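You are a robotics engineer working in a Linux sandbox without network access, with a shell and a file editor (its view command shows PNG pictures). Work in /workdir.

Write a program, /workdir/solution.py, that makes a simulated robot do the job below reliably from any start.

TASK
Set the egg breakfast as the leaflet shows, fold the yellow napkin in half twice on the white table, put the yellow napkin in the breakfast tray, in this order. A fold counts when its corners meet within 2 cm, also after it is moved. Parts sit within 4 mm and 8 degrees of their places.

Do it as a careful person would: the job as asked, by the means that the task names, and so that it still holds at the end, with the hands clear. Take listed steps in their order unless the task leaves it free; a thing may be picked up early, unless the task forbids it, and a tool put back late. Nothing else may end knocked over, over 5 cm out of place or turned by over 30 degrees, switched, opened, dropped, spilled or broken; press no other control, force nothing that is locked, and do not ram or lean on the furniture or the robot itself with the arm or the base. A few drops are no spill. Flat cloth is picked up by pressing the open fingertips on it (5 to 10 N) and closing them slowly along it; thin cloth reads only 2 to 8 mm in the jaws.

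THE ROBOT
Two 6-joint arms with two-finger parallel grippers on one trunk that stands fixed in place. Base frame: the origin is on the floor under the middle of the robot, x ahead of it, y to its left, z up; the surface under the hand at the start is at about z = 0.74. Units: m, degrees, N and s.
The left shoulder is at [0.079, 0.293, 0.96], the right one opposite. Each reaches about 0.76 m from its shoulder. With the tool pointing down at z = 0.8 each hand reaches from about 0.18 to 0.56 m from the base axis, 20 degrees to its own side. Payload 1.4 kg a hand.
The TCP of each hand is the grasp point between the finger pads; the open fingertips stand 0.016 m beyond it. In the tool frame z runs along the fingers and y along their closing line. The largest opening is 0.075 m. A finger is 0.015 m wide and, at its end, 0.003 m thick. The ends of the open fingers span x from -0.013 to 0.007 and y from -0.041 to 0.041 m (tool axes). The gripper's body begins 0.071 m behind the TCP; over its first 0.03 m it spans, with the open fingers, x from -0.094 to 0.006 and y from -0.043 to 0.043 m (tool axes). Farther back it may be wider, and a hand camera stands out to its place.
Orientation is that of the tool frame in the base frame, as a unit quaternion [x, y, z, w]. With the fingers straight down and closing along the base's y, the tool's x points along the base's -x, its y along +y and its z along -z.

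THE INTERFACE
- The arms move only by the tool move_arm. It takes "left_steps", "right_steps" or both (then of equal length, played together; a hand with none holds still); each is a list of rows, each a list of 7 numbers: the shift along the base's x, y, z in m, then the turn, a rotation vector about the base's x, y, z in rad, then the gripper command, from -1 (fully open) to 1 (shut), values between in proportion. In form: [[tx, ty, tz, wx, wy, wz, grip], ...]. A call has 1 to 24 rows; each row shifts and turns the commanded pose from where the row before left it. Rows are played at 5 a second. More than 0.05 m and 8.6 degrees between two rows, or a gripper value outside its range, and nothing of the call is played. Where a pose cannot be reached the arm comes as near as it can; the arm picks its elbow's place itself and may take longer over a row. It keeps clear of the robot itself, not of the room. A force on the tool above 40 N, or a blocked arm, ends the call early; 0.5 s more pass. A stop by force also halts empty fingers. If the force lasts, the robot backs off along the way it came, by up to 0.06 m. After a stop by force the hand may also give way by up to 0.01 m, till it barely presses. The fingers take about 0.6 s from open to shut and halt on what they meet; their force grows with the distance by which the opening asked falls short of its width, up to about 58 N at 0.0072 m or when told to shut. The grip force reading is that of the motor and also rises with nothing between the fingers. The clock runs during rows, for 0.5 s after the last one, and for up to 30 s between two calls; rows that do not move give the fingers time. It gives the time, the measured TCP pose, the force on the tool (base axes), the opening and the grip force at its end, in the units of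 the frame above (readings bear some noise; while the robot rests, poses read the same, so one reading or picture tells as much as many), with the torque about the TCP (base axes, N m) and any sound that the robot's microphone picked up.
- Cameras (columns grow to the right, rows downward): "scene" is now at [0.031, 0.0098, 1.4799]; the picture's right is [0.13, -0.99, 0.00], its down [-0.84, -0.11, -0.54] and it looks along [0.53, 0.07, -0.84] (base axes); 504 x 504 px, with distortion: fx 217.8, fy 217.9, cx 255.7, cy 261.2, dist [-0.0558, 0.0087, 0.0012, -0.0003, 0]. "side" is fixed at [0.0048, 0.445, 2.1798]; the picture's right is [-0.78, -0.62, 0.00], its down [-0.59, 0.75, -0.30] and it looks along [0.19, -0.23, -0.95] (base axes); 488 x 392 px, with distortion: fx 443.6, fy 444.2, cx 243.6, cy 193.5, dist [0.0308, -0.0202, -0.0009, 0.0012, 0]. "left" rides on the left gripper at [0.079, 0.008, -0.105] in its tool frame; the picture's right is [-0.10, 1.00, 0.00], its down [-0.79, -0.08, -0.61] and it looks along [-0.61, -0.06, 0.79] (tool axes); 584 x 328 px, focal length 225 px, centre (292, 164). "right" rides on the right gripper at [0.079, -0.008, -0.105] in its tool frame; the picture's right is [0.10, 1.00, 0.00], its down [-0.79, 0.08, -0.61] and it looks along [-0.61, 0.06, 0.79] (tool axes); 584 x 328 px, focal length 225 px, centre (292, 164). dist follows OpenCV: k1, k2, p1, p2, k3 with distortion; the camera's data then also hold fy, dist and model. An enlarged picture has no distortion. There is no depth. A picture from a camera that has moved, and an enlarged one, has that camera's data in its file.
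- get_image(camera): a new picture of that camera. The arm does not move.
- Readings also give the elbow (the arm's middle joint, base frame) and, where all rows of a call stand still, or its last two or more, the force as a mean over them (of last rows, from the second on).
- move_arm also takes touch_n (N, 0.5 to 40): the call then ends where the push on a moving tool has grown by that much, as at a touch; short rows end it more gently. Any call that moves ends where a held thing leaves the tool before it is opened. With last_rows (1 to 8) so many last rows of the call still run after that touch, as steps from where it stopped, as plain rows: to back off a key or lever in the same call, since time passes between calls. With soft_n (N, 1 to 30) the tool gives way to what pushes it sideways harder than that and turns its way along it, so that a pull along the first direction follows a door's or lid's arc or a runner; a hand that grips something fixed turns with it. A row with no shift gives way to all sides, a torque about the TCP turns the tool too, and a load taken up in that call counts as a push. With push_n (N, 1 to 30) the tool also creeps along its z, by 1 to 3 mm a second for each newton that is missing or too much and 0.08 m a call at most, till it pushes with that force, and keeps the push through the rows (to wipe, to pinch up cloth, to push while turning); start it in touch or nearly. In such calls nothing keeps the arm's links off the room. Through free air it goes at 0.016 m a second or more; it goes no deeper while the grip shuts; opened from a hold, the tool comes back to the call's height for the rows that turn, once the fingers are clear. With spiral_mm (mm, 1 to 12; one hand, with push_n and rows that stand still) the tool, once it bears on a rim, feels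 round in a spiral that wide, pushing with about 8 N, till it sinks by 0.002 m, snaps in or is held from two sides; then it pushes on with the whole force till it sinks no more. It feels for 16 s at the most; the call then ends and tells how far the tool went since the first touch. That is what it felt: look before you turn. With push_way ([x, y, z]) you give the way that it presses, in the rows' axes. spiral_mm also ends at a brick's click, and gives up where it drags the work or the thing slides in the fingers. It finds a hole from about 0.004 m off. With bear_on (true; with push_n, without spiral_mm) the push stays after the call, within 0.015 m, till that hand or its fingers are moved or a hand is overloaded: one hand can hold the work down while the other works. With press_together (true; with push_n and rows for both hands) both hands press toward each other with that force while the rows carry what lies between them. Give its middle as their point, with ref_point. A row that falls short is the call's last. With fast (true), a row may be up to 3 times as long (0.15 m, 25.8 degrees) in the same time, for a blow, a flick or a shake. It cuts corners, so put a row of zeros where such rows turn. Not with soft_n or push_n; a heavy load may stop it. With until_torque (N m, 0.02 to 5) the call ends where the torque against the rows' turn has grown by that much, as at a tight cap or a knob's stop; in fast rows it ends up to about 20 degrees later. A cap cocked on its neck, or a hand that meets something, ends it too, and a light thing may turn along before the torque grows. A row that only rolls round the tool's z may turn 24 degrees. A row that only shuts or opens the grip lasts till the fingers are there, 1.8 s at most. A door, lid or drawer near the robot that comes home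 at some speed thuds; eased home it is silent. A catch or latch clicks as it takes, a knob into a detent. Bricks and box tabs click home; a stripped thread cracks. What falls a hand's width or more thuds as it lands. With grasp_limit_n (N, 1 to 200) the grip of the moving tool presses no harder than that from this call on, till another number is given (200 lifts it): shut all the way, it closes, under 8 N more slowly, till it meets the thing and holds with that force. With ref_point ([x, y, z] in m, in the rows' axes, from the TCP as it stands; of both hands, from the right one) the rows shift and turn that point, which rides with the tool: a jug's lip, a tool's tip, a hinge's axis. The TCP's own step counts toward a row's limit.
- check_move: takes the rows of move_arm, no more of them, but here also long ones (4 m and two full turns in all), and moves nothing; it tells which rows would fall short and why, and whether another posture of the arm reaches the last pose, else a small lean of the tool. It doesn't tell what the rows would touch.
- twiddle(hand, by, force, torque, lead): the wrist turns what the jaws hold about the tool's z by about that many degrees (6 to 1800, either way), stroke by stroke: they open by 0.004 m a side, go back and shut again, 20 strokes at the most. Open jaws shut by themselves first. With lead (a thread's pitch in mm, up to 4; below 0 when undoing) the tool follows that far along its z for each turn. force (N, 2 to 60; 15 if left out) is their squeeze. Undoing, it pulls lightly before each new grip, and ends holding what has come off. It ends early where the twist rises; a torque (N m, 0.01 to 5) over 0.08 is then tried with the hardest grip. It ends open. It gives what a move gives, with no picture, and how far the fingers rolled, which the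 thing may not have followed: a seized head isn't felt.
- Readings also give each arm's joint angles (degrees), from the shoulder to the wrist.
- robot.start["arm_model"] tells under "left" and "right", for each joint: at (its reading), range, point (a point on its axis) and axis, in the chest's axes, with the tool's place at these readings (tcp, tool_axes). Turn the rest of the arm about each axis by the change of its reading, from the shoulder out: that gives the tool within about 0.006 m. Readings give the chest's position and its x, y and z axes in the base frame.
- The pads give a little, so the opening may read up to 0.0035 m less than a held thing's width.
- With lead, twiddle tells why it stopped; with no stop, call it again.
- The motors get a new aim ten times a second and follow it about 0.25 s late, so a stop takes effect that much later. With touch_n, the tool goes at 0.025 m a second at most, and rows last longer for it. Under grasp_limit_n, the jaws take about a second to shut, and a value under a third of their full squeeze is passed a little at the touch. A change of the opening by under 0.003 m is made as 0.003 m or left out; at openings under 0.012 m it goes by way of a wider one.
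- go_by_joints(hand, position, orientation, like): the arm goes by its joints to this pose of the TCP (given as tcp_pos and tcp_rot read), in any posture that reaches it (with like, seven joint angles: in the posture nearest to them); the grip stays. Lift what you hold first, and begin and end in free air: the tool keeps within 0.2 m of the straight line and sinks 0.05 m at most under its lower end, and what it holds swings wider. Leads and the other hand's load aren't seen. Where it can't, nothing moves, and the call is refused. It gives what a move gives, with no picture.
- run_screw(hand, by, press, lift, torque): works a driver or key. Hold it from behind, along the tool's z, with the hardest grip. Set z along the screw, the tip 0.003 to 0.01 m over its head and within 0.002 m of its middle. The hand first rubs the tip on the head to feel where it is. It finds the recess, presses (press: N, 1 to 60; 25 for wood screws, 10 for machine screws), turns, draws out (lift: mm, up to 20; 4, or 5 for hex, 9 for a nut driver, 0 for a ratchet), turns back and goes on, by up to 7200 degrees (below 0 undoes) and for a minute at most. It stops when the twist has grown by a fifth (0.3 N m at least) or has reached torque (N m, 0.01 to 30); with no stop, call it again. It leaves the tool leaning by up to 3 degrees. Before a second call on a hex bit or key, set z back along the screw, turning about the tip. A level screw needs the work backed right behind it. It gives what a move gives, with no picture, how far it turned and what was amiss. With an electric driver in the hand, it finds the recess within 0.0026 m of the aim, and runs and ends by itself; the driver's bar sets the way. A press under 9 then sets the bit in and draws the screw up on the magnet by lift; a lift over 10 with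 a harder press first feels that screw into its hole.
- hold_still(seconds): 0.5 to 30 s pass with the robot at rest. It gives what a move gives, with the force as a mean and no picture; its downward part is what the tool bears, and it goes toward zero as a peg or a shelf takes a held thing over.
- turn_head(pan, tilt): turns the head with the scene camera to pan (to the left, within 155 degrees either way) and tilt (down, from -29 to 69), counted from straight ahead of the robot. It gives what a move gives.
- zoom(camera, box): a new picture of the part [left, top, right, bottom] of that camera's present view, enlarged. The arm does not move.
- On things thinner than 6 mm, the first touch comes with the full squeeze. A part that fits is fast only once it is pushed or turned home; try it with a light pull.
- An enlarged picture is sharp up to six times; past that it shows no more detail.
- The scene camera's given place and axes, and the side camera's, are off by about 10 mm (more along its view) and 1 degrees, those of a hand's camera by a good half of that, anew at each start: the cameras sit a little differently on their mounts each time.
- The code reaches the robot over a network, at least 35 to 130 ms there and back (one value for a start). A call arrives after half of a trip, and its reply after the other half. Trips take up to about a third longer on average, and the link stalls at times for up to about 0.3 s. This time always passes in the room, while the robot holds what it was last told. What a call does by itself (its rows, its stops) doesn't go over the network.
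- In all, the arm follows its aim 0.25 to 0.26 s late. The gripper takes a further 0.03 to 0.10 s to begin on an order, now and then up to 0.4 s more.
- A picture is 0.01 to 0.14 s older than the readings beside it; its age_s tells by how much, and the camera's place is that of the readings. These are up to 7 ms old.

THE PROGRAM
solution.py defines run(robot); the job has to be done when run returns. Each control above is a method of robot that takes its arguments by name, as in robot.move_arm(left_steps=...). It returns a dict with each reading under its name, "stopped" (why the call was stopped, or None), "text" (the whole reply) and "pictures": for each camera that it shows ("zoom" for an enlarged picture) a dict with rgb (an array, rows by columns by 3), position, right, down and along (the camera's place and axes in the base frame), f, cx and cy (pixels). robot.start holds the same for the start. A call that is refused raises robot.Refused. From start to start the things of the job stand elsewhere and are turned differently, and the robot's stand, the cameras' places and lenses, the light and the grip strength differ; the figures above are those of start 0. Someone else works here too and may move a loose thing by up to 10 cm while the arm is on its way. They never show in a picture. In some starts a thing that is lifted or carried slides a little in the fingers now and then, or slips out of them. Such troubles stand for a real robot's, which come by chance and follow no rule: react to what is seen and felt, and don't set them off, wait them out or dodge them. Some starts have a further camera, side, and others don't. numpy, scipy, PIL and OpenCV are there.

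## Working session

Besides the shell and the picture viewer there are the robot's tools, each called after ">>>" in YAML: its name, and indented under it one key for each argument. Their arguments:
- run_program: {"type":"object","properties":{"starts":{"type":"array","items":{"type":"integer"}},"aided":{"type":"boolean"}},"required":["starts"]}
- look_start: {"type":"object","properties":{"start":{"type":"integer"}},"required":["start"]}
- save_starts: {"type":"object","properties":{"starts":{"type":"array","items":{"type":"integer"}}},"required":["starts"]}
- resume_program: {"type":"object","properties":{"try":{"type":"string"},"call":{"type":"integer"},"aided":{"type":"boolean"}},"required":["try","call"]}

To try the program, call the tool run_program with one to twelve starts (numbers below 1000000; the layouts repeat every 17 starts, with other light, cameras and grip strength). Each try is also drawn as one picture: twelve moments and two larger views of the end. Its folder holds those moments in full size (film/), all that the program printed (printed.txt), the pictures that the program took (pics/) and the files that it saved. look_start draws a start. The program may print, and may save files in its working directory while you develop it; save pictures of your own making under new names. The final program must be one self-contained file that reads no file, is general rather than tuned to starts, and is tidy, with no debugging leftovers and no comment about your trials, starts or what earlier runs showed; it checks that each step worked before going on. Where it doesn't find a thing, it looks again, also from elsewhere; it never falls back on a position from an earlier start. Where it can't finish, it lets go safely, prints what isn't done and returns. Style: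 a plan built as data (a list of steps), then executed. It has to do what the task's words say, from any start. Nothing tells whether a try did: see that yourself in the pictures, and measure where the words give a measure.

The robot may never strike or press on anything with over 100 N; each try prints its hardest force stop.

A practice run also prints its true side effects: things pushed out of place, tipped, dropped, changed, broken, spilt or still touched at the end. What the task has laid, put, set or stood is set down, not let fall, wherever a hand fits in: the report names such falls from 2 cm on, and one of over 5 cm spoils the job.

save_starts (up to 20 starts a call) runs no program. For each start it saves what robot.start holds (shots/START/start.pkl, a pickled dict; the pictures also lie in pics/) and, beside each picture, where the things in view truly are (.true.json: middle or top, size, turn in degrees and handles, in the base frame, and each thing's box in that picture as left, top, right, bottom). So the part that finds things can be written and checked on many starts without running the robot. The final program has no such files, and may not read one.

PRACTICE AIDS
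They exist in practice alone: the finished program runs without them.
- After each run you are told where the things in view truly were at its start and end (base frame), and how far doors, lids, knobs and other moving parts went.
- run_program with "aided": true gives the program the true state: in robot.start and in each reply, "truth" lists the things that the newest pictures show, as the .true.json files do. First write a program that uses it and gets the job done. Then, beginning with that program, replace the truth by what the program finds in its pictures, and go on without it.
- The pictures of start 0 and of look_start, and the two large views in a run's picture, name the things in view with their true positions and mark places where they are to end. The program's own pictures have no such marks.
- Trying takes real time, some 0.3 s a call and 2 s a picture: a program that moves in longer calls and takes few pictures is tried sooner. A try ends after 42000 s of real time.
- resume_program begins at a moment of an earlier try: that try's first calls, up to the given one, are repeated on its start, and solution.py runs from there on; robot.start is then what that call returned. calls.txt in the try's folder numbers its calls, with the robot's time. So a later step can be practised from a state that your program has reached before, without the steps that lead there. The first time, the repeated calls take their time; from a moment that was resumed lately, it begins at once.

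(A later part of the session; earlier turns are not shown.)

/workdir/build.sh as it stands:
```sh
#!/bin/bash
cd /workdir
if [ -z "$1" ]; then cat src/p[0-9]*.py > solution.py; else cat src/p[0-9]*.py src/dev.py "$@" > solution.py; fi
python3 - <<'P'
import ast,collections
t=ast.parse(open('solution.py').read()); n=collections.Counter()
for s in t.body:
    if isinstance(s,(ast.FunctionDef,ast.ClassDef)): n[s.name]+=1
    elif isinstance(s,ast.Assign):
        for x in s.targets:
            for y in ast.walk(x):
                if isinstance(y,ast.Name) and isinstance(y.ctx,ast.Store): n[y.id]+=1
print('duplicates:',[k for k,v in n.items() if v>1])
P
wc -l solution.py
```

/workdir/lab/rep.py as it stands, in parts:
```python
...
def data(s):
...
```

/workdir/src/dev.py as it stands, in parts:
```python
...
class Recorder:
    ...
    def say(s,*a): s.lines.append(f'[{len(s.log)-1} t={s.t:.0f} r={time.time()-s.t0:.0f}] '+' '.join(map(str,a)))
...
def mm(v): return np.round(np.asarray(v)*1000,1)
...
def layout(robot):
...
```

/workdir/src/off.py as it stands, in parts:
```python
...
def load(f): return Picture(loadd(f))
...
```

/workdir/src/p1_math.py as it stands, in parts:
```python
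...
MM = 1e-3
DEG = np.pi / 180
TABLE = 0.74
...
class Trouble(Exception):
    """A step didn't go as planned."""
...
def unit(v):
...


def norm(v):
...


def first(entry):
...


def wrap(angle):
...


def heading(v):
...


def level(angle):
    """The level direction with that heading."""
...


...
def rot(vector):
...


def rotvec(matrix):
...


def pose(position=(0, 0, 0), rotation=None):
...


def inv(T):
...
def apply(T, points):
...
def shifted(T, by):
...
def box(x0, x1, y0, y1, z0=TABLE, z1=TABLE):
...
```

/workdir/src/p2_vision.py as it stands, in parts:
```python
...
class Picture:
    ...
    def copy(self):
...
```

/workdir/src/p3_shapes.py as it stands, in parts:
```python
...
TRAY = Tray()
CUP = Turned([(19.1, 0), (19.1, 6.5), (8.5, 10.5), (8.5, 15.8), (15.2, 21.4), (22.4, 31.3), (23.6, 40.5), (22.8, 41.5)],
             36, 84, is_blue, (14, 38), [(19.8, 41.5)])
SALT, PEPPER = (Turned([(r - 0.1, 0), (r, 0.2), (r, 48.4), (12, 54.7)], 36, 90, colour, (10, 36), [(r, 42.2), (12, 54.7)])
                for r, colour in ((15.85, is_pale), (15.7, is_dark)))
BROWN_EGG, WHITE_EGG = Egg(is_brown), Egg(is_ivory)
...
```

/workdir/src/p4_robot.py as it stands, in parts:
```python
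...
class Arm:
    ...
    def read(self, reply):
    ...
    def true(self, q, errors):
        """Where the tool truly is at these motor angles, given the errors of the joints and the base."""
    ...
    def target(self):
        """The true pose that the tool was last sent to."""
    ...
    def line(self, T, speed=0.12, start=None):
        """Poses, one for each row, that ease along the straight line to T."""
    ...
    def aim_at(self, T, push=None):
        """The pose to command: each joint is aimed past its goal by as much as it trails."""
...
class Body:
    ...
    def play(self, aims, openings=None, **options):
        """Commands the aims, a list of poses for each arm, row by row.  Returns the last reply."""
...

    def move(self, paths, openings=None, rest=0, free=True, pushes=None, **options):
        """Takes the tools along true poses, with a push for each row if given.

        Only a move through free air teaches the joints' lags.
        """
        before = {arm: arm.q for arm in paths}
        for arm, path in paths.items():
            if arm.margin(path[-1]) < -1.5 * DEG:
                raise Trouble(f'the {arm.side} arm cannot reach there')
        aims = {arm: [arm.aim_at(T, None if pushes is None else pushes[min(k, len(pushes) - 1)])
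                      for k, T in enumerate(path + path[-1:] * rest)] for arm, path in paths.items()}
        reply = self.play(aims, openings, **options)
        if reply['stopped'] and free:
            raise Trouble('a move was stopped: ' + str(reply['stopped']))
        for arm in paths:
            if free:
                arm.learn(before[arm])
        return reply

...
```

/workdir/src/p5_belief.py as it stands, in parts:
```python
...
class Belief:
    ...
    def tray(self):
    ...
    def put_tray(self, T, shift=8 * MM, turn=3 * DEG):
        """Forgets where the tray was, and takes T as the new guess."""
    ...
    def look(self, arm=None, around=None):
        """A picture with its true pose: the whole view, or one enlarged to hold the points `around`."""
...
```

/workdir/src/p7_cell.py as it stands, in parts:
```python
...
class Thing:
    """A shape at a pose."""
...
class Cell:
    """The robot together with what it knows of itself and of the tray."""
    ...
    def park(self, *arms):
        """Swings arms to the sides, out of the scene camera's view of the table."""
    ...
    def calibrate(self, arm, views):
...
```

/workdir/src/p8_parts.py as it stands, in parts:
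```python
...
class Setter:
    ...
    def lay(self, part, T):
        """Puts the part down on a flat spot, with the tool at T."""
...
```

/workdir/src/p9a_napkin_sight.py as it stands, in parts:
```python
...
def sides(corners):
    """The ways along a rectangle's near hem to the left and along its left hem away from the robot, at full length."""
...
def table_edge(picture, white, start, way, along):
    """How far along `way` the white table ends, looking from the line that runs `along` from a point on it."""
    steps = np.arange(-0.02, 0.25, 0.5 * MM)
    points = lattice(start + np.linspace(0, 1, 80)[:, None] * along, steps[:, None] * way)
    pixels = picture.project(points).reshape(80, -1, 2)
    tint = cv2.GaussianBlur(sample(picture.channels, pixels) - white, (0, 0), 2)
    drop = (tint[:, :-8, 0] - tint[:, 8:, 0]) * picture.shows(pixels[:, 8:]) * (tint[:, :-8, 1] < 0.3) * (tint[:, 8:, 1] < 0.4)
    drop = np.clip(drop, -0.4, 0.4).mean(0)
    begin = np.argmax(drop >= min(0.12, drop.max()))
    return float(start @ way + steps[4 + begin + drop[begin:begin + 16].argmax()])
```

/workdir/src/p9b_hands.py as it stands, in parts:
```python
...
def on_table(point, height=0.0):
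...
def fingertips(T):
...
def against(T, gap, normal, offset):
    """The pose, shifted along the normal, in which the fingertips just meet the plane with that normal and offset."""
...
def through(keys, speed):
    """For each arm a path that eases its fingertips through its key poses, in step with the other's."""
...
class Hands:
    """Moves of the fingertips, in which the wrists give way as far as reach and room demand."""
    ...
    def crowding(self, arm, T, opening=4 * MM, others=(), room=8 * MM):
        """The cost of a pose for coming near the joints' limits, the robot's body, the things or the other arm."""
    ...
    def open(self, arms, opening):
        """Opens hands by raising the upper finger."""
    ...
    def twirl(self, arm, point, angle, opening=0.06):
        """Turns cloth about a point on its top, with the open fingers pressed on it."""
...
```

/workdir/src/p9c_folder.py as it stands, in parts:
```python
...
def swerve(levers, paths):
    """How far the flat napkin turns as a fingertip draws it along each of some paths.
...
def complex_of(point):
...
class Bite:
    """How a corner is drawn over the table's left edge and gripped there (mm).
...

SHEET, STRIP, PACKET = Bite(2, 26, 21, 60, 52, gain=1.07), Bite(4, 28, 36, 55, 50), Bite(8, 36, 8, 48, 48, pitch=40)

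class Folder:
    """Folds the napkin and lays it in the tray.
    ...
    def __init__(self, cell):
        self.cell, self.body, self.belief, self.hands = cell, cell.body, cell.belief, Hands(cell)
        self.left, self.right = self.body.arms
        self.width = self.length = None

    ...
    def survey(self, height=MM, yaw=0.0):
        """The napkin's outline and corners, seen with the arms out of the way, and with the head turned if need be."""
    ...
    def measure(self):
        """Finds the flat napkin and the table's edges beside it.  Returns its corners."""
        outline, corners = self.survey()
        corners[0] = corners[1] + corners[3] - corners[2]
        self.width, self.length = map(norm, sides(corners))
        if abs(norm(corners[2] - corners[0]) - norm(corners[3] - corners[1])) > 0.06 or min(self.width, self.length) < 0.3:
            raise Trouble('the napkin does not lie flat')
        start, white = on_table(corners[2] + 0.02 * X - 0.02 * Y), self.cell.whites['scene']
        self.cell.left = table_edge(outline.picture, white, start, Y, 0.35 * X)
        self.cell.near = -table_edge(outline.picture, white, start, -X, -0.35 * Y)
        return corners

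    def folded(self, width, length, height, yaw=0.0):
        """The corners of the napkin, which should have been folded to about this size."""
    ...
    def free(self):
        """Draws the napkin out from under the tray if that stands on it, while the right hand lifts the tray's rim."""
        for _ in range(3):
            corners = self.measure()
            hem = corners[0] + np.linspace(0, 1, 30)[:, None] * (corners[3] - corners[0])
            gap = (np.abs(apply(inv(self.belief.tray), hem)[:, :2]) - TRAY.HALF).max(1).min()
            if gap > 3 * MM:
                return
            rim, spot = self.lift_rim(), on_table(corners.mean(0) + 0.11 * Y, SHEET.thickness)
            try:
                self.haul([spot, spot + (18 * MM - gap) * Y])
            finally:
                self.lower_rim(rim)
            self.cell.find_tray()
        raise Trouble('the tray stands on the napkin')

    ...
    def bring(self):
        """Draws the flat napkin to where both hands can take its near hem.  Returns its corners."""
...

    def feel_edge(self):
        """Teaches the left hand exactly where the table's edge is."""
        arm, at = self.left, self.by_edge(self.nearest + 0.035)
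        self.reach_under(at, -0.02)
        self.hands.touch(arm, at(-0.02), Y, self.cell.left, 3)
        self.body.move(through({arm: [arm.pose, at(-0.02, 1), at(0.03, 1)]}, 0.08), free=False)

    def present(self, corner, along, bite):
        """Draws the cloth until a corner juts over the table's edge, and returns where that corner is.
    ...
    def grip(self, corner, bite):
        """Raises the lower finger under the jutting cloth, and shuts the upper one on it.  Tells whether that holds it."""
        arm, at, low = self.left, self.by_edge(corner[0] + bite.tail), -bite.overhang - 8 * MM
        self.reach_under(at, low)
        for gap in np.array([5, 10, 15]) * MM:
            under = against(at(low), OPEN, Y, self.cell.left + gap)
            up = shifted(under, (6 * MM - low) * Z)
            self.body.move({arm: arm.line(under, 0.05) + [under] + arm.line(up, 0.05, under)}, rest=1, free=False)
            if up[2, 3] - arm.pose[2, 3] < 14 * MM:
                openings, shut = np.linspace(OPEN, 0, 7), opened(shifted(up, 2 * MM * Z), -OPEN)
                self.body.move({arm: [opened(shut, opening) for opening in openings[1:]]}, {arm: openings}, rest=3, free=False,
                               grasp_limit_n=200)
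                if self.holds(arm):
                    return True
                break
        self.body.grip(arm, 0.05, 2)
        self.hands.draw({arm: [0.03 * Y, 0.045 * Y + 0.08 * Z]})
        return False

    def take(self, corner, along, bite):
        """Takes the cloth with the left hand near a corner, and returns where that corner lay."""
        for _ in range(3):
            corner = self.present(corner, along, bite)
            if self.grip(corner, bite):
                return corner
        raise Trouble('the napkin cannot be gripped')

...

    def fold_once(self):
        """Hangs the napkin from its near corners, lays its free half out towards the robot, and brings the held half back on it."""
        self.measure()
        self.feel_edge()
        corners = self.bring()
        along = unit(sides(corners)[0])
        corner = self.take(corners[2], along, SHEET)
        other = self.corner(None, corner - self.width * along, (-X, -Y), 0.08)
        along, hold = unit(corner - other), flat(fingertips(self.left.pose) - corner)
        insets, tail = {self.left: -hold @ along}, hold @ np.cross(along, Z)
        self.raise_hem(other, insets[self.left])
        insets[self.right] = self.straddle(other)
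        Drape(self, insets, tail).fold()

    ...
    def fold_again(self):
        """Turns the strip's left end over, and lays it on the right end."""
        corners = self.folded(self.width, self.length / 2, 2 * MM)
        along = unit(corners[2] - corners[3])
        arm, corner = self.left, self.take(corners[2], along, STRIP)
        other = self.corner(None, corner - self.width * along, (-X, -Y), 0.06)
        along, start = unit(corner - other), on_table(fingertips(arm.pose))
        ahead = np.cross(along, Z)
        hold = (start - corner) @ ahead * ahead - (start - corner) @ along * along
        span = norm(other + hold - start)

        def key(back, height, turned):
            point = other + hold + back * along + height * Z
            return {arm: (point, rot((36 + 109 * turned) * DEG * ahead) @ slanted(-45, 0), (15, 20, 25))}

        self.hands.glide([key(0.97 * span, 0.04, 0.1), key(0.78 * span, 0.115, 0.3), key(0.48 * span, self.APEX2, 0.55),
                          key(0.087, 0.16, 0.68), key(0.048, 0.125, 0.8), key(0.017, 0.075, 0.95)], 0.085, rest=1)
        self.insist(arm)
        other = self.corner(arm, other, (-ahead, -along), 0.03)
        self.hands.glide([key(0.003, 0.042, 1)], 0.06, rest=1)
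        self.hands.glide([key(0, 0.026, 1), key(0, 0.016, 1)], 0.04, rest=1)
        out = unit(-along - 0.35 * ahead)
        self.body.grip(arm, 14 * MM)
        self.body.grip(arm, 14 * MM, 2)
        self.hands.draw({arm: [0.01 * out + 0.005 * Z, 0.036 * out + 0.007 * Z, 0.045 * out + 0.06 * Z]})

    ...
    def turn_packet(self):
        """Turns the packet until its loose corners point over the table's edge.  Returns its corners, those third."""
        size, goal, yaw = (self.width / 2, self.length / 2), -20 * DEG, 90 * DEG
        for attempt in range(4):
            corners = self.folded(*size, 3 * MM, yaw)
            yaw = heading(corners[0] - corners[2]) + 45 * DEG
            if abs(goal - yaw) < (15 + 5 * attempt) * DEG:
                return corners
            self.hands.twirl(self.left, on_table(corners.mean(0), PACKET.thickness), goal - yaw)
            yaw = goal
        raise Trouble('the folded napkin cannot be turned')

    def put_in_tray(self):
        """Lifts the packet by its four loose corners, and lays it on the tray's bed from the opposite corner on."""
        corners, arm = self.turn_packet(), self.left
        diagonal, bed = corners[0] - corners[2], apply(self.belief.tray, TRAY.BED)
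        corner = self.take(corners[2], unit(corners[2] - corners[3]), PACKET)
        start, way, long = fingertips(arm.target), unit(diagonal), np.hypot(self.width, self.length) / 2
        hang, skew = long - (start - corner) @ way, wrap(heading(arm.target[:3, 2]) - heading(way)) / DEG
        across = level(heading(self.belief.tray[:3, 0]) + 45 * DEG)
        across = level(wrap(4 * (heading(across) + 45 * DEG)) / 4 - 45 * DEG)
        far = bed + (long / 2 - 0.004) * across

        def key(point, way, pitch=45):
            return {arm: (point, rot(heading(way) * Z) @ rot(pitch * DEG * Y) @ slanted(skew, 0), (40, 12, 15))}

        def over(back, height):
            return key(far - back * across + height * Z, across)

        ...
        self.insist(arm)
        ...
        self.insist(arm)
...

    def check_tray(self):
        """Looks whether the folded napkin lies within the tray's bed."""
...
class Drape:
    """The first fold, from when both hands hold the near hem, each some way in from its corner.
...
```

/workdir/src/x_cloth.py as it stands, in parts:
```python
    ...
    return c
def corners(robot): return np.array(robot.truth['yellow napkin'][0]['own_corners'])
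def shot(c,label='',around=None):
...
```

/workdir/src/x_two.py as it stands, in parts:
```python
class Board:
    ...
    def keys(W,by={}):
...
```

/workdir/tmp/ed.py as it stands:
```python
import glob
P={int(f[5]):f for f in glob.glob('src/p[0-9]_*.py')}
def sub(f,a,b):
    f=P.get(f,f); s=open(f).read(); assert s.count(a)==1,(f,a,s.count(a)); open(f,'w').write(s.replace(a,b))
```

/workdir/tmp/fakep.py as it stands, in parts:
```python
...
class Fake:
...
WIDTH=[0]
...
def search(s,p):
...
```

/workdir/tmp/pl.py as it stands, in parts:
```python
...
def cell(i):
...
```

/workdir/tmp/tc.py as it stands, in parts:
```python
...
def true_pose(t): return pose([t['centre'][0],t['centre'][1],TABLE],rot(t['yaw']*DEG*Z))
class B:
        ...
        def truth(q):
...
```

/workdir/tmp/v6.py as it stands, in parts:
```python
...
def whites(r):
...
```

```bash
        self.skew = np.arcsin(self.hem @ right.target[:3, 2]) / DEG + 4

    def key(self, ahead, height, pitches):
        """Both hands that far ahead of the lower corners and above them, and pitched down by so many degrees."""
        left, right = self.arms
        wishes = {left: (rot(pitches[0] * DEG * Y) @ slanted(-48, 27), (15, 20, 25)),
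                  right: (rot(pitches[1] * DEG * Y) @ slanted(self.skew, 0), (45, 6, 20))}
        return {arm: (self.corners[arm] + ahead * self.ahead + height * Z - arm.sign * (self.insets[arm] - MM) * self.left,
                      rot(self.yaw * Z) @ wish, leeway) for arm, (wish, leeway) in wishes.items()}

    def hang(self, height):
        """Lifts the napkin clear of the table, keeping the hem just slack."""
        left, right = self.arms
        top = self.key(-self.back, height, (36, 25))
        starts, ends = (np.array(points) for points in ([fingertips(arm.target) for arm in self.arms], [top[arm][0] for arm in self.arms]))
        keys = []
        for share, up in ((0.12, 0.16), (0.35, 0.42), (0.6, 0.68), (0.82, 0.88)):
            hem = rot(share * between(self.hem, self.left)) @ self.hem
            middle = starts.mean(0) + [share * up, share, up] * (ends - starts).mean(0)
            half = ((1 - share) * norm(starts[0] - starts[1]) + share * norm(ends[0] - ends[1]) - 6 * MM) / 2
            ahead = unit(np.cross(hem, Z))
            frame = np.c_[ahead, hem, np.cross(ahead, hem)] @ rot((90 - 65 * share) * DEG * Y)
            keys.append({left: (middle + half * hem, blend(left.target, pose(rotation=top[left][1]), share)[:3, :3], top[left][2]),
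                         right: (middle - half * hem, frame @ slanted(self.skew, 0), top[right][2])})
        self.hands.glide(keys + [top], 0.11, rest=3)
        self.folder.insist(*self.arms)

    def see_inset(self, arm):
        """Sees how far the hanging napkin sticks out beside the fingers, on their camera's side."""
        with suppress(Trouble):
            x, y, _ = self.folder.outline(arm).in_tool(arm.pose, 12 * MM).T
            seen = x[(np.abs(y - 2 * MM) < 0.01) & (x < 0.1)].max(initial=0) - 6 * MM
            self.insets[arm] = np.clip(seen, self.insets[arm] - 0.012, self.insets[arm] + 0.012)

    def see_corners(self, by_hand, reach):
        for arm in self.arms:
            self.corners[arm] = self.folder.corner(arm if by_hand else None, self.corners[arm], (-self.ahead, arm.sign * self.left), reach)

    def fold(self):
        (left, right), key, glide = self.arms, self.key, self.hands.glide
        hang, apex, tail = self.folder.length - 0.02, self.folder.APEX, 0.02
        self.hang(hang + 0.02)
        self.see_inset(right)
        glide([key(0.01 - self.back, hang - 0.005, (36, 25)), key(0.085 - self.back, hang - 0.04, (40, 25)),
               key(0.125, hang - 0.075, (40, 20)), key(0.165, 0.22, (40, 18)),
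               key(self.folder.length / 2 + 0.015, apex, (40, 15))], 0.08)
        self.see_corners(False, 0.06)
        glide([key(tail + 0.115, apex - 0.01, (36, 15)), key(tail + 0.052, 0.115, (25, 20)), key(tail + 0.023, 0.07, (14, 28))], 0.07, rest=1)
        self.folder.insist(*self.arms)
        self.see_corners(True, 0.03)
        self.corners[left] = self.corners[left] + (self.tails[left] - tail + 9 * MM) * self.ahead + 3 * MM * self.left
        self.corners[right] = self.corners[right] + 3.5 * MM * self.ahead
        glide([key(tail + 0.006, 0.04, (4, 36))], 0.05, rest=1)
        glide([key(tail, 0.021, (0, 40)), key(tail, 0.012, (0, 40))], 0.04, rest=1)
        self.release()

    def release(self):
        """Draws the fingers out from the corners."""
        left, right = self.arms
        if self.folder.RELEASE:
            self.hands.open(self.arms, 18 * MM)
            outs = {left: 0.036 * unit(self.left - 0.3 * self.ahead), right: 0.05 * unit(-self.left - 0.6 * self.ahead)}
            return self.hands.draw({arm: [out + 0.008 * Z, 1.2 * out + 0.06 * Z] for arm, out in outs.items()})
        for arm, up in ((right, 0.014), (left, 0.008)):
            self.hands.open([arm], 18 * MM)
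            out = -unit(flat(arm.target[:3, 2]))
            self.hands.draw({arm: [0.034 * out + up * Z, 0.042 * out + 0.06 * Z]})
E
cat > /tmp/e.py <<'E'
exec(open('tmp/ed.py').read())
sub(5,'''    def update(self, H, before''','''    def feel(self, arm, spot, normal, offset):
        """Learns that a spot of the tool rests on the plane with that normal and offset."""
        base = slice(self.JOINTS[arm.side].start + 9, self.JOINTS[arm.side].start + 12)
        self.P[base, base] += np.outer(normal, normal) * (4 * MM) ** 2
        self.pin(arm, arm.q, lambda T: apply(T, spot) @ normal - offset, 0.5 * MM)

    def update(self, H, before''')
sub(7,"self.backdrop, self.white = Thing(Backdrop(), None), None","self.backdrop, self.whites = Thing(Backdrop(), None), {}")
sub(7,"self.white, guess = whole","self.whites['scene'], guess = whole")
sub(7,'''            belief.see_fingers(arm, picture)
''','''            self.whites.setdefault(arm.side, picture.white())
            belief.see_fingers(arm, picture)
''')
sub(8,"self.cell.white if","self.cell.whites['scene'] if")
E
python3 /tmp/e.py; grep -n "\.white\b" src/p*.py src/x_parts.py tmp/fakep.py; cat tmp/fakep.py | cut -c1-260; grep -n "push" src/p4*.py src/p8*.py | grep -v pushes | head
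```

```text
src/p6_find.py:9:    wood = (is_wood(sample(picture.channels, pixels) - picture.white()) & picture.shows(pixels)).astype(np.float32)
src/p7_cell.py:86:            self.whites['scene'], guess = whole.white(), tray_guess(whole)
src/p7_cell.py:123:            self.whites.setdefault(arm.side, picture.white())
src/p8_parts.py:131:            white = self.cell.whites['scene'] if picture is self.views[0] else picture.white()
tmp/fakep.py:32:    s.belief.put_tray(true_pose(s.body.robot.truth['breakfast tray'][0])); s.backdrop.pose=pose(s.belief.tray[:3,3]+.177*X); s.white=np.zeros(3)
# dry run of the parts code: ideal kinematics, blank pictures, fits return their prior
import sys,os
exec(open('src/off.py').read()); exec(open('src/dev.py').read()); exec(open('src/x_parts.py').read()); exec(open(sys.argv[1]).read())
class Fake:
    class Refused(Exception): pass
    def __init__(s,i):
        s.start=pickle.load(open(f'shots/{i}/start.pkl','rb')); tr=json.load(open(f'shots/{i}/pics/000_scene.true.json')); s.start['truth']=tr if isinstance(tr,list) else tr['things']
        s.T={a:pose(s.start[a+'_tcp_pos'],Rotation.from_quat(s.start[a+'_tcp_rot']).as_matrix()) for a in ('left','right')}; s.t=0; s.gap={'left':.075,'right':.075}
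        s.mount={a:inv(s.T[a])@Picture.placed(s.start['pictures'][a]) for a in s.T}
    def move_arm(s,left_steps=(),right_steps=(),**k):
        r=dict(stopped=None,text='')
        for a,rows in (('left',left_steps),('right',right_steps)):
            assert len(rows)<=24
            for w in rows:
                assert norm(w[:3])<=.05 and norm(w[3:6])<=8.6*DEG
                s.T[a]=nudge(np.array(w[:6]),s.T[a][:3,3])@s.T[a]; g=(1-w[6])/2*.075; s.gap[a]=max(g,WIDTH[0])
            r.update({a+'_tcp_pos':s.T[a][:3,3],a+'_tcp_rot':Rotation.from_matrix(s.T[a][:3,:3]).as_quat(),a+'_finger_gap':s.gap[a],a+'_wrist_force':[0,0,0],a+'_gripper_force':0})
        s.t+=.2*max(len(left_steps),len(right_steps))+.5; r['t']=s.t
        return r
    def get_image(s,camera):
        d=dict(s.start['pictures'][camera])
        if camera in s.T: C=s.T[camera]@s.mount[camera]; d.update(position=C[:3,3],right=C[:3,0],down=C[:3,1],along=C[:3,2])
        return dict(pictures={camera:d})
    def zoom(s,camera,box):
        d=s.get_image(camera)['pictures'][camera]; k=d['rgb'].shape[1]/(box[2]-box[0]); d.update(f=d['f']*k,cx=(d['cx']-box[0])*k,cy=(d['cy']-box[1])*k); return dict(pictures={'zoom':d})
WIDTH=[0]
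Fit0=Fit
class Fit(Fit0):
    def __init__(s,shape,pictures,T,cov,within,pivot=None,x=np.zeros(6)):
        Fit0.__init__(s,shape,pictures,T,cov,within,pivot,x); s.x=np.zeros(6); s.pose=T; s.support=.8*(T[2,2]>.9 or shape is TRAY or isinstance(shape,(Fingers,Sunk,Laden)) or 1>0)+.1*T[2,2]; s.count=100; s.strain=0; s.covariance=np.linalg.inv(np.linalg.inv(cov
def find_tray(s):
    s.belief.put_tray(true_pose(s.body.robot.truth['breakfast tray'][0])); s.backdrop.pose=pose(s.belief.tray[:3,3]+.177*X); s.white=np.zeros(3)
Cell.find_tray=find_tray
def search(s,p):
    used=[]
    for q in s.parts:
        t=[x for x in s.body.robot.truth[q.name] if x not in used][0]; used.append(t)
        if q.pose is None: q.pose=true_part(t,q.shape); q.doubt=None
    return True
Setter.search=search
op=Setter.opening
def opening(s,part): WIDTH[0]=part.shape.width-.001; return op(s,part)
Setter.opening=opening
Arm.give=lambda s,q,p:np.zeros(6)
Arm.learn=lambda s,b:None
Arm.FRICTION=Arm.FRICTION*1e-3; Arm.BACKLASH=Arm.BACKLASH*0
for i in map(int,sys.argv[2:]):
    f=Fake(i); os.chdir('tmp'); run(f); os.chdir('..'); print(i,open('tmp/log.txt').read()[-int(os.environ.get('N',300)):])
src/p4_robot.py:28:        self.push, self.load = np.zeros(3), None
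src/p4_robot.py:140:    def aim_at(self, T, push=None):
src/p4_robot.py:142:        push = self.push if push is None else push
src/p4_robot.py:146:        return self.forward(self.goal + self.lag[:, 0] + self.way * self.lag[:, 1] + self.give(self.goal, push))
src/p4_robot.py:148:    def give(self, q, push):
src/p4_robot.py:149:        """How far the joints give way when the fingertips exert a push."""
src/p4_robot.py:150:        if not push.any():
src/p4_robot.py:153:        return (tips[:6] - tips[6]) / 1e-5 @ push / self.STIFFNESS
src/p4_robot.py:229:        """Takes the tools along true poses, with a push for each row if given.
src/p8_parts.py:21:    and above the seat (mm), the pull towards the wall and the push down (N).  Each try has its shift towards the wall,
```

```bash
cd /workdir && cat > /tmp/e.py <<'E'
exec(open('tmp/ed.py').read())
sub(4,"self.push, self.load = np.zeros(3), None","self.load = None")
sub(4,"def aim_at(self, T, push=None):","def aim_at(self, T, push):")
sub(4,"        push = self.push if push is None else push\n","")
sub(4,"free=True, pushes=None, **options","free=True, pushes=(0 * Z,), **options")
sub(4,"None if pushes is None else pushes[min(k, len(pushes) - 1)])\n                      for k, T","pushes[min(k, len(pushes) - 1)]) for k, T")
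sub(4,"in enumerate(path + path[-1:] * rest)] for arm, path in paths.items()}","in enumerate(path + path[-1:] * rest)]\n                for arm, path in paths.items()}")
F='src/p9c_folder.py'
sub(F,'''        """Finds the flat napkin and the table's edges beside it.  Returns its corners."""
        outline, corners = self.survey()
''','''        """The corners of the flat napkin, of which the tray may hide the first."""
        corners = self.survey()[1]
''')
sub(F,'''        start, white = on_table(corners[2] + 0.02 * X - 0.02 * Y), self.cell.whites['scene']
        self.cell.left = table_edge(outline.picture, white, start, Y, 0.35 * X)
        self.cell.near = -table_edge(outline.picture, white, start, -X, -0.35 * Y)
''','')
sub(F,'''    def feel_edge(self):
        """Teaches the left hand exactly where the table's edge is."""
        arm, at''','''    def find_edges(self):
        """Sees where the table ends beside the napkin, and has the left hand feel exactly where that is."""
        outline, corners = self.survey()
        start, white = on_table(corners[2] + 0.02 * X - 0.02 * Y), self.cell.whites['scene']
        self.cell.left = table_edge(outline.picture, white, start, Y, 0.35 * X)
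        self.cell.near = -table_edge(outline.picture, white, start, -X, -0.35 * Y)
        arm, at''')
sub(F,'''    def take(self, corner, along, bite):
        """Takes the cloth with the left hand near a corner, and returns where that corner lay."""
        for _ in range(3):
            corner = self.present(corner, along, bite)
            if self.grip(corner, bite):
                return corner
''','''    def take(self, find, bite):
        """Takes the cloth with the left hand by the third of the corners that `find` gives.  Returns where they all lay then."""
        for _ in range(3):
            corners = on_table(find())
            with suppress(Trouble):
                corner = self.present(corners[2], unit(corners[2] - corners[3]), bite)
                if self.grip(corner, bite):
                    return corners + corner - corners[2]
''')
sub(F,'''        self.measure()
        self.feel_edge()
        corners = self.bring()
        along = unit(sides(corners)[0])
        corner = self.take(corners[2], along, SHEET)
        other = self.corner(None, corner - self.width * along, (-X, -Y), 0.08)
''','''        corner, other = self.take(self.bring, SHEET)[2:]
        other = self.corner(None, other, (-X, -Y), 0.08)
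''')
sub(F,'''        corners = self.folded(self.width, self.length / 2, 2 * MM)
        along = unit(corners[2] - corners[3])
        arm, corner = self.left, self.take(corners[2], along, STRIP)
        other = self.corner(None, corner - self.width * along, (-X, -Y), 0.06)
''','''        corner, other = self.take(lambda: self.folded(self.width, self.length / 2, 2 * MM), STRIP)[2:]
        arm, other = self.left, self.corner(None, other, (-X, -Y), 0.06)
''')
sub(F,'''        self.body.grip(arm, 14 * MM)
        self.body.grip(arm, 14 * MM, 2)
''','''        self.body.play({arm: [arm.aim] * 3}, {arm: [14 * MM]})
''')
sub(F,'''        size, goal, yaw = (self.width / 2, self.length / 2), -20 * DEG, 90 * DEG
        for attempt in range(4):
            corners = self.folded(*size, 3 * MM, yaw)
            yaw = heading(corners[0] - corners[2]) + 45 * DEG
            if abs(goal - yaw) < (15 + 5 * attempt) * DEG:
                return corners
            self.hands.twirl(self.left, on_table(corners.mean(0), PACKET.thickness), goal - yaw)
            yaw = goal
''','''        goal = -20 * DEG
        for attempt in range(4):
            corners = self.folded(self.width / 2, self.length / 2, 3 * MM, self.yaw)
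            lack = goal - heading(corners[0] - corners[2]) - 45 * DEG
            if abs(lack) < (15 + 5 * attempt) * DEG:
                return corners
            self.hands.twirl(self.left, on_table(corners.mean(0), PACKET.thickness), lack)
            self.yaw = goal
''')
sub(F,"self.width = self.length = None","self.width, self.length, self.yaw = None, None, 90 * DEG")
sub(F,'''        corners, arm = self.turn_packet(), self.left
        diagonal, bed = corners[0] - corners[2], apply(self.belief.tray, TRAY.BED)
        corner = self.take(corners[2], unit(corners[2] - corners[3]), PACKET)
        start, way, long = fingertips(arm.target), unit(diagonal), np.hypot(self.width, self.length) / 2
        hang, skew = long - (start - corner) @ way, wrap(heading(arm.target[:3, 2]) - heading(way)) / DEG
        across = level(heading(self.belief.tray[:3, 0]) + 45 * DEG)
        across = level(wrap(4 * (heading(across) + 45 * DEG)) / 4 - 45 * DEG)
        far = bed + (long / 2 - 0.004) * across
''','''        corners, arm, tray = self.take(self.turn_packet, PACKET), self.left, self.belief.tray
        start, way, diagonal = fingertips(arm.target), unit(corners[0] - corners[2]), np.hypot(self.width, self.length) / 2
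        hang, skew = diagonal - (start - corners[2]) @ way, wrap(heading(arm.target[:3, 2]) - heading(way)) / DEG
        across = level(wrap(4 * heading(tray[:3, 0])) / 4 - 45 * DEG)
        far = apply(tray, TRAY.BED) + (diagonal / 2 - 0.004) * across
''')
sub(F,"Bite(8, 36, 8, 48, 48, pitch=40)","Bite(8, 36, 12, 48, 48, pitch=40)")
sub(F,"rest=3, free=False,\n                               grasp_limit_n=200)","rest=3, free=False)")
E
python3 /tmp/e.py
cat > src/x_spy.py <<'E'
import sys, itertools
VIEWS=[(0,10,0,.42),(35,10,-15,.38),(-30,25,10,.34)]
def corners(robot): return np.array(robot.truth['yellow napkin'][0]['own_corners'])
def I(v): return np.round(np.asarray(v)*1000).astype(int).tolist()
def offs(K):
    if max(norm(K[0]-K[i]) for i in (1,2,3))<.15: return f'{I(K[1:]-K[0])} max {max(I([norm(a-b) for a,b in itertools.combinations(K,2)]))}'
    return ' '.join(f'{i}-{j}:{I(K[i]-K[j])}' for i,j in ((3,0),(2,1)) if norm(K[i]-K[j])<.12)
def virtual(c):
    for (x,r),sh in zip(TRAY.RINGS,(CUP,SALT,PEPPER,CUP)):
        T=c.belief.tray@pose([x,TRAY.RING_Y,TRAY.FLOOR]); c.things.append(Thing(sh,T))
        if sh is CUP: c.things.append(Thing(BROWN_EGG,shifted(T,.019*Z)))
def watch(robot,c,F,hands=True):
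    L,R=arms=c.body.arms; H=F.hands; robot.cloth=[]; look=c.belief.look; count={}
    if getattr(robot.__dict__.get('data'),'append',None) is None: robot.data=[]
    def keep(*k):
        p=look(*k)
        robot.data.append(dict(call=len(robot.log)-1,camera=p.pose,arms=[a.pose for a in arms],gaps=[a.gap for a in arms],K=corners(robot),x=c.belief.x.copy(),left=c.left)); return p
    c.belief.look=keep
    def state(): return ' '.join(f'{a.side[0].upper()}{I(fingertips(a.pose)-TABLE*Z)}g{mm(a.gap)}' for a in arms if abs(a.pose[1,3])<.62 and a.pose[0,3]>.24)
    def shots(label,eyes=()):
        y=c.belief.tray[1,3]; c.belief.look(None,box(.2,.7,y+.08,y+.6) if 'tray' not in label or label[-1] in '01' else box(.25,.7,y-.2,y+.25)); K=corners(robot)
        robot.say('   ',label,I(K-TABLE*Z),offs(K),state())
        for a in eyes: c.belief.look(a)
    def caller(depth=2):
        f=sys._getframe(depth)
        while f.f_code.co_name in ('draw','h','drag','haul'): f=f.f_back
        n=f.f_code.co_name.replace('_',' '); count[n]=count.get(n,-1)+1; return f'{n} {count[n]}'
    def after(obj,name,fn):
        f=getattr(obj,name)
        def h(*a,**k):
            who=caller()  if name in ('glide','stroke') else None
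            try: r=f(*a,**k)
            except Trouble as e: robot.say('TROUBLE',name,e); raise
            fn(who,r,*a,**k); return r
        setattr(obj,name,h)
    post=H.posture; whys=[]
    def posture(arm,point,wish,*a,**k):
        T=post(arm,point,wish,*a,**k); J=H.crowding(arm,T,**{n:v for n,v in k.items() if n in ('opening','others','room')})
        whys.append(f"{arm.side[0]}{(rotvec(wish.T@T[:3,:3])/DEG).round().astype(int).tolist()}".replace(' ','')+(f'J{J:.0f}' if J>1.5 else '')); return T
    H.posture=posture
    def flush():
        odd=[w for w in whys if 'J' in w]; del whys[:]; return ' '.join(odd)
    def glided(who,r,keys,*a,**k):
        odd=flush()
        if odd: robot.say('      keys',odd)
        shots(who,list(keys[0]) if hands and k.get('rest') else ())
    after(H,'glide',glided)
    def stroked(who,r,arm,keys,*a): robot.say('stroke',I(fingertips(keys[0])[:2]),I((fingertips(keys[-1])-fingertips(keys[0]))[:2]),'did',I(r[:2]),flush()); shots(who)
    after(H,'stroke',stroked)
    feel=c.belief.feel
    def felt(arm,spot,n,o): p=fingertips(arm.pose); feel(arm,spot,n,o); robot.say('felt',n,mm(fingertips(arm.pose)-p))
    c.belief.feel=felt
    def near(P): K=corners(robot); return I((P-K[np.linalg.norm(K-P,axis=1).argmin()])[:2])
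    after(F,'survey',lambda who,r,*a:robot.say('survey',I(np.linalg.norm(sides(r[1]),axis=1)),round(heading(sides(r[1])[1])/DEG),[near(P) for P in r[1]],'   seen',I(corners(robot)-TABLE*Z),offs(corners(robot))))
    after(F,'corner',lambda who,r,arm,n,*a:robot.say('corner',arm and arm.side,'HIDDEN' if r is n else '','moved',I((r-n)[:2]),'err',near(r)))
    after(F,'jutting',lambda who,r,n,*a:robot.say('jutting',I(r[0]),'over',I(r[1]-c.left),'moved',I((r-n)[:2]),'true',I(corners(robot)-[0,c.left,TABLE])))
    after(F,'grip',lambda who,r,P,*a:(robot.say('grip',r,'hold',I(P-fingertips(L.pose)),flush()),shots('gripped',[L])))
    after(F,'straddle',lambda who,r,*a:(robot.say('straddle',I(r),I((corners(robot)[3]-fingertips(R.pose))@R.pose[:3,:3]),flush()),shots('both',[R])))
    after(F,'find_edges',lambda who,r:robot.say('edges',I(c.near-robot.truth['white table'][0]['top'][0]+.35),I(c.left-robot.truth['white table'][0]['top'][1]-.708),flush()))
    for n in ('present','take','bring','free','turn_packet'): after(F,n,lambda *a:None)
    see=Drape.see_inset
    def see_inset(s,arm): see(s,arm); robot.say('insets',I(list(s.insets.values())),'tail',I(s.tails[L]),'skew',round(s.skew))
    Drape.see_inset=see_inset
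    mv=c.body.move
    def move(paths,*a,**k):
        r=mv(paths,*a,**k)
        for arm,p in paths.items():
            e=arm.pose[:3,3]-p[-1][:3,3]
            if norm(e)>12*MM and 'pushes' not in k and sys._getframe(1).f_code.co_name not in ('travel','stroke'): robot.say('  off',sys._getframe(1).f_code.co_name,arm.side,I(e))
        return r
    c.body.move=move; return shots
def start_cloth(robot):
    c=Cell(robot); F=Folder(c); L,R=c.body.arms; c.park(L,R); c.find_tray(); shots=watch(robot,c,F)
    for a in (R,L): robot.say('calib',c.calibrate(a,VIEWS)); c.park(a)
    return c,F,shots
def cloth(robot,c,F,shots):
    F.free(); virtual(c); F.find_edges(); F.fold_once(); c.park(*c.body.arms); shots('FOLD 1'); F.fold_again(); c.park(*c.body.arms); shots('FOLD 2'); F.put_in_tray()
    try: F.check_tray()
    finally: shots('IN tray'); robot.say('bed',I(apply(inv(c.belief.tray),corners(robot))-TRAY.BED))
E
cat > src/e24.py <<'E'
@recorded
def run(robot):
    n=[1,3,4,5,6,9,10,13,14,16,0,2,7,8,11,12,15].index(layout(robot))
    Folder.RELEASE=n%2; STRIP.tail=[28,36,45][n%3]*MM; robot.say('variant release',n%2,'tail',STRIP.tail)
    cloth(robot,*start_cloth(robot))
E
cat > tmp/fakec.py <<'E'
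# dry run of the cloth code: ideal kinematics, a rigid napkin
import sys,os
src=open('tmp/fakep.py').read().replace("src/x_parts.py').read());","src/x_parts.py').read()); exec(open('src/x_spy.py').read());")
exec(src[:src.index('for i in map(int')])
WIDTH[0]=.002
def find_tray(s):
    s.belief.put_tray(true_pose(s.body.robot.truth['breakfast tray'][0])); s.backdrop.pose=pose(s.belief.tray[:3,3]+.177*X); s.whites['scene']=np.zeros(3)
Cell.find_tray=find_tray; Cell.calibrate=lambda *a:3
def setK(s,K): s.body.robot.truth['yellow napkin'][0]['own_corners']=np.array(K).tolist()
class O: picture=None
Folder.survey=lambda s,h=0,yaw=0:(s.cell.park(*s.body.arms),(O,s.Q.copy()))[1]
Folder.corner=lambda s,arm,near,*a:s.Q[3] if near[2]<1 and norm(s.Q[3]-near)<.05 and sys._getframe(2).f_code.co_name in('fold_once','straddle') else near
jut=Folder.jutting
def jutting(s,near,along,bite):
    try: jut(s,near,along,bite)
    except Trouble as e:
        if 'seen' not in str(e): raise
    return s.Q[2].copy()
def outline(*a): raise Trouble('not seen')
Folder.jutting=jutting; Folder.outline=outline; Folder.check_tray=lambda s:None
def table_edge(p,w,start,way,along): top=ROBOT[0].truth['white table'][0]['top']; return top[1]+.708 if way[1] else .35-top[0]
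ROBOT=[0]; init=Folder.__init__
def __init__(s,c): init(s,c); s.Q=on_table(corners(c.body.robot)); s.hands.F=s; ROBOT[0]=c.body.robot
Folder.__init__=__init__
Hands.touch=lambda s,arm,T,n,o,force=5:s.body.move({arm:arm.line(against(T,arm.opening,n,o))})
st=Hands.stroke
def stroke(s,arm,keys,opening,force):
    r=st(s,arm,keys,opening,force); Q=s.F.Q; P=np.array([fingertips(T) for T in through({arm:keys},.03)[arm]]); p=fingertips(keys[0])
    w=swerve(complex_of(p-Q.mean(0)),complex_of(P.T))*(norm(Q[1]-Q[2])>.3)+(rotvec(keys[-1]@inv(keys[0]))[2] if opening else 0)
    s.F.Q=(Q-p)@rot(w*Z).T+P[-1]; setK(s,s.F.Q); return r
Hands.stroke=stroke
rel=Drape.release
def release(s):
    rel(s); a,b=(s.corners[k] for k in s.arms); s.folder.Q=np.array([b+.175*s.ahead,a+.175*s.ahead,a,b])
Drape.release=release
fa=Folder.fold_again
def fold_again(s):
    fa(s); Q=s.Q; s.Q=np.array([(Q[0]+Q[1])/2,(Q[2]+Q[3])/2,Q[3],Q[0]])
Folder.fold_again=fold_again
Thing0=Thing
for i in map(int,sys.argv[2:]):
    t=time.time(); f=Fake(i); os.chdir('tmp'); run(f); os.chdir('..'); L=open('tmp/log.txt').read().split('\n')
    print('==',i,round(time.time()-t),'s'); print('\n'.join(l[:200] for l in L if not re.search(r'\]     [a-zA-Z]|survey|corner|calib',l) or os.environ.get('ALL')))
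E
grep -n "import" src/off.py; sed -i 's/^import sys,os$/import sys,os,re/' tmp/fakec.py; ./build.sh src/x_spy.py src/e24.py && python3 tmp/fakec.py src/e24.py 0
```

```text
2:import glob, json, pickle, sys, time
duplicates: []
2638 solution.py
== 0 26 s
[0 t=0 r=0] variant release 0 tail 0.036000000000000004
[13 t=27 r=2] stroke [439, 402] [0, 20] did [0, 20] 
[23 t=46 r=5] edges 0 0 
[29 t=60 r=6] stroke [504, 326] [73, 20] did [73, 20] 
[36 t=74 r=7] stroke [391, 452] [0, 40] did [0, 40] 
[38 t=75 r=7] jutting 335 over 31 moved [5, 3] true [[666, -347, 0], [694, 5, 0], [335, 31, 0], [307, -318, 0]]
[42 t=84 r=10] grip True hold [-21, 22, -8] 
[51 t=100 r=11] straddle 37 [40, -12, -24] 
[57 t=105 r=13] insets [20, 37] tail 23 skew -1
[85 t=141 r=19] stroke [422, 441] [0, 60] did [0, 60] 
[87 t=142 r=19] jutting 364 over 30 moved [0, 0] true [[555, -311, 0], [539, 42, 0], [364, 30, 0], [381, -323, 0]]
[91 t=151 r=21] grip True hold [-36, 21, -8] 
[114 t=185 r=22] stroke [464, 290] [0, 0] did [0, 0] 
[122 t=203 r=23] stroke [440, 342] [0, 152] did [0, 152] 
[124 t=205 r=23] jutting 411 over 38 moved [0, 0] true [[517, -190, 0], [576, -25, 0], [411, 38, 0], [352, -127, 0]]
[128 t=214 r=24] grip True hold [-12, 29, -8] 
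[145 t=235 r=26] bed [[-352, 77, -6], [-522, 118, -6], [-568, -52, -6], [-398, -93, -6]]
```

```bash
cd /workdir && (python3 tmp/fakec.py src/e24.py 1 2 3 4 5 6 7 8 > tmp/a.txt 2>&1; python3 tmp/fakec.py src/e24.py 9 10 11 12 13 14 15 16 > tmp/b.txt 2>&1); cat tmp/a.txt tmp/b.txt | grep -vE "variant|edges|jutting|insets|bed " | sed -E 's/^\[([0-9]+) t=[0-9]+ r=[0-9]+\]/\1/' | grep -E "==|J|TROUBLE|Trace|Error|off" | cut -c1-170
```

```text
== 1 19 s
Traceback (most recent call last):
KeyError: <__main__.Arm object at 0x7f28255fd400>
== 2 8 s
Traceback (most recent call last):
KeyError: <__main__.Arm object at 0x7f28255fd400>
== 3 8 s
Traceback (most recent call last):
KeyError: <__main__.Arm object at 0x7f28255fd400>
== 4 11 s
28 stroke [471, 299] [106, -1] did [106, -1] l[-44,-48,24]J83 l[-7,0,0]J4
Traceback (most recent call last):
KeyError: <__main__.Arm object at 0x7f28255fd400>
== 5 7 s
Traceback (most recent call last):
KeyError: <__main__.Arm object at 0x7f28255fd400>
== 6 6 s
Traceback (most recent call last):
KeyError: <__main__.Arm object at 0x7f28255fd400>
== 7 11 s
Traceback (most recent call last):
KeyError: <__main__.Arm object at 0x7f28255fd400>
== 8 13 s
== 9 15 s
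Traceback (most recent call last):
KeyError: <__main__.Arm object at 0x7fdd11fe1400>
== 10 5 s
Traceback (most recent call last):
KeyError: <__main__.Arm object at 0x7fdd11fe1400>
== 11 10 s
12 stroke [457, 278] [122, 22] did [122, 22] l[-9,-48,3]J14
Traceback (most recent call last):
KeyError: <__main__.Arm object at 0x7fdd11fe1400>
== 12 7 s
Traceback (most recent call last):
KeyError: <__main__.Arm object at 0x7fdd11fe1400>
== 13 8 s
11 stroke [486, 213] [95, 39] did [95, 39] l[-23,-40,-9]J10
Traceback (most recent call last):
KeyError: <__main__.Arm object at 0x7fdd11fe1400>
== 14 7 s
Traceback (most recent call last):
KeyError: <__main__.Arm object at 0x7fdd11fe1400>
== 15 7 s
Traceback (most recent call last):
KeyError: <__main__.Arm object at 0x7fdd11fe1400>
== 16 5 s
```

```bash
cd /workdir && python3 - <<'E'
import json,numpy as np
for i in range(17):
    tr=json.load(open(f'shots/{i}/pics/000_scene.true.json')); tr=tr if isinstance(tr,list) else tr['things']; d={t['name']:t for t in tr}
    l=d.get('leaflet'); K=np.array(d['yellow napkin']['own_corners']); top=d['white table']['top']; T=d['breakfast tray']
    if l is None: print(i,'none'); continue
    a=np.radians(l['yaw']); c=np.array(l['centre'][:2]); u=np.array([np.cos(a),np.sin(a)]); v=np.array([-u[1],u[0]]); P=np.array([c+s*.21*u-.0965*v for s in(-1,1)])
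    print(i,'near',round(top[0]-.35,3),'left',round(top[1]+.708,3),'front',P.round(3).tolist(),'napkin far',K[:2,:2].round(3).tolist(),'tray far',round(T['centre'][0]+.177,3))
E
```

```text
0 none
1 none
2 none
3 none
4 none
5 none
6 none
7 none
8 none
9 none
10 none
11 none
12 noneTraceback (most recent call last):
  File "<stdin>", line 7, in <module>
KeyError: 'centre'
```

```bash
cd /workdir && python3 - <<'E'
import json,numpy as np,glob
for i in range(17):
    l=None
    for f in glob.glob(f'shots/{i}/pics/*.true.json')+glob.glob(f'shots/{i+17}/pics/*.true.json'):
        tr=json.load(open(f)); tr=tr if isinstance(tr,list) else tr['things']
        for t in tr:
            if 'leaflet' in t['name']: l=t
    tr=json.load(open(f'shots/{i}/pics/000_scene.true.json')); tr=tr if isinstance(tr,list) else tr['things']; d={t['name']:t for t in tr}
    K=np.array(d['yellow napkin']['own_corners']); top=d['white table']['top']; T=d['breakfast tray']
    print(i,'near',round(top[0]-.35,3),'left',round(top[1]+.708,3),'napkin far',K[:2,:2].round(3).tolist(),'tray far',round(T['centre'][0]+.177,3), l and {k:l[k] for k in l if k in('centre','yaw','top')})
E
python3 tmp/lab.py 023 0.6 6 "brought" 37 40 47 38 50 44 && echo ok
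```

```text
okTraceback (most recent call last):
  File "<stdin>", line 10, in <module>
KeyError: 'centre'
```

```bash
cd /workdir && python3 - <<'E'
import json,numpy as np,glob
for i in range(17):
    l=None
    for f in glob.glob(f'shots/{i}/pics/*.true.json'):
        tr=json.load(open(f)); tr=tr if isinstance(tr,list) else tr['things']
        for t in tr:
            if 'leaflet' in t['name']: l=t
    tr=json.load(open(f'shots/{i}/pics/000_scene.true.json')); tr=tr if isinstance(tr,list) else tr['things']; d={t['name']:t for t in tr}
    K=np.array(d['yellow napkin']['own_corners']); top=d['white table']['top']; T=d['breakfast tray']
    print(i,'near',round(top[0]-.35,3),'left',round(top[1]+.708,3),'napkin far',K[:2,:2].round(3).tolist(),{k:T[k] for k in T if k in('centre','top','middle')}, l and {k:l[k] for k in l if k in('centre','yaw','top','middle')})
E
```

```text
0 near 0.246 left 0.518 napkin far [[0.619, 0.116], [0.619, 0.469]] {'top': [0.403, -0.014, 0.746]} None
1 near 0.246 left 0.518 napkin far [[0.623, 0.143], [0.624, 0.496]] {'top': [0.387, -0.024, 0.746]} None
2 near 0.296 left 0.368 napkin far [[0.693, -0.049], [0.696, 0.305]] {'top': [0.465, -0.162, 0.746]} None
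3 near 0.296 left 0.468 napkin far [[0.669, 0.109], [0.657, 0.463]] {'top': [0.445, -0.091, 0.746]} None
4 near 0.196 left 0.468 napkin far [[0.607, 0.104], [0.567, 0.456]] {'top': [0.336, -0.061, 0.746]} None
5 near 0.246 left 0.418 napkin far [[0.612, 0.016], [0.632, 0.369]] {'top': [0.421, -0.115, 0.746]} None
6 near 0.246 left 0.368 napkin far [[0.633, 0.011], [0.608, 0.363]] {'top': [0.409, -0.162, 0.746]} None
7 near 0.246 left 0.418 napkin far [[0.63, 0.038], [0.651, 0.391]] {'top': [0.398, -0.124, 0.746]} None
8 near 0.246 left 0.518 napkin far [[0.667, 0.157], [0.651, 0.511]] {'top': [0.434, -0.024, 0.746]} None
9 near 0.296 left 0.418 napkin far [[0.695, 0.029], [0.72, 0.382]] {'top': [0.469, -0.121, 0.746]} None
10 near 0.296 left 0.318 napkin far [[0.702, -0.053], [0.703, 0.3]] {'top': [0.467, -0.214, 0.746]} None
11 near 0.196 left 0.468 napkin far [[0.582, 0.094], [0.562, 0.447]] {'top': [0.349, -0.058, 0.746]} None
12 near 0.246 left 0.418 napkin far [[0.632, 0.044], [0.607, 0.397]] {'top': [0.404, -0.11, 0.746]} None
13 near 0.196 left 0.418 napkin far [[0.6, 0.023], [0.601, 0.376]] {'top': [0.467, -0.106, 0.746]} {'centre': [0.738, -0.011, 0.873], 'yaw': -99.0}
14 near 0.246 left 0.468 napkin far [[0.65, 0.073], [0.651, 0.426]] {'top': [0.535, -0.069, 0.746]} None
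15 near 0.196 left 0.418 napkin far [[0.581, 0.04], [0.593, 0.393]] {'top': [0.347, -0.134, 0.746]} None
16 near 0.246 left 0.318 napkin far [[0.623, -0.089], [0.678, 0.26]] {'top': [0.437, -0.24, 0.746]} None
```

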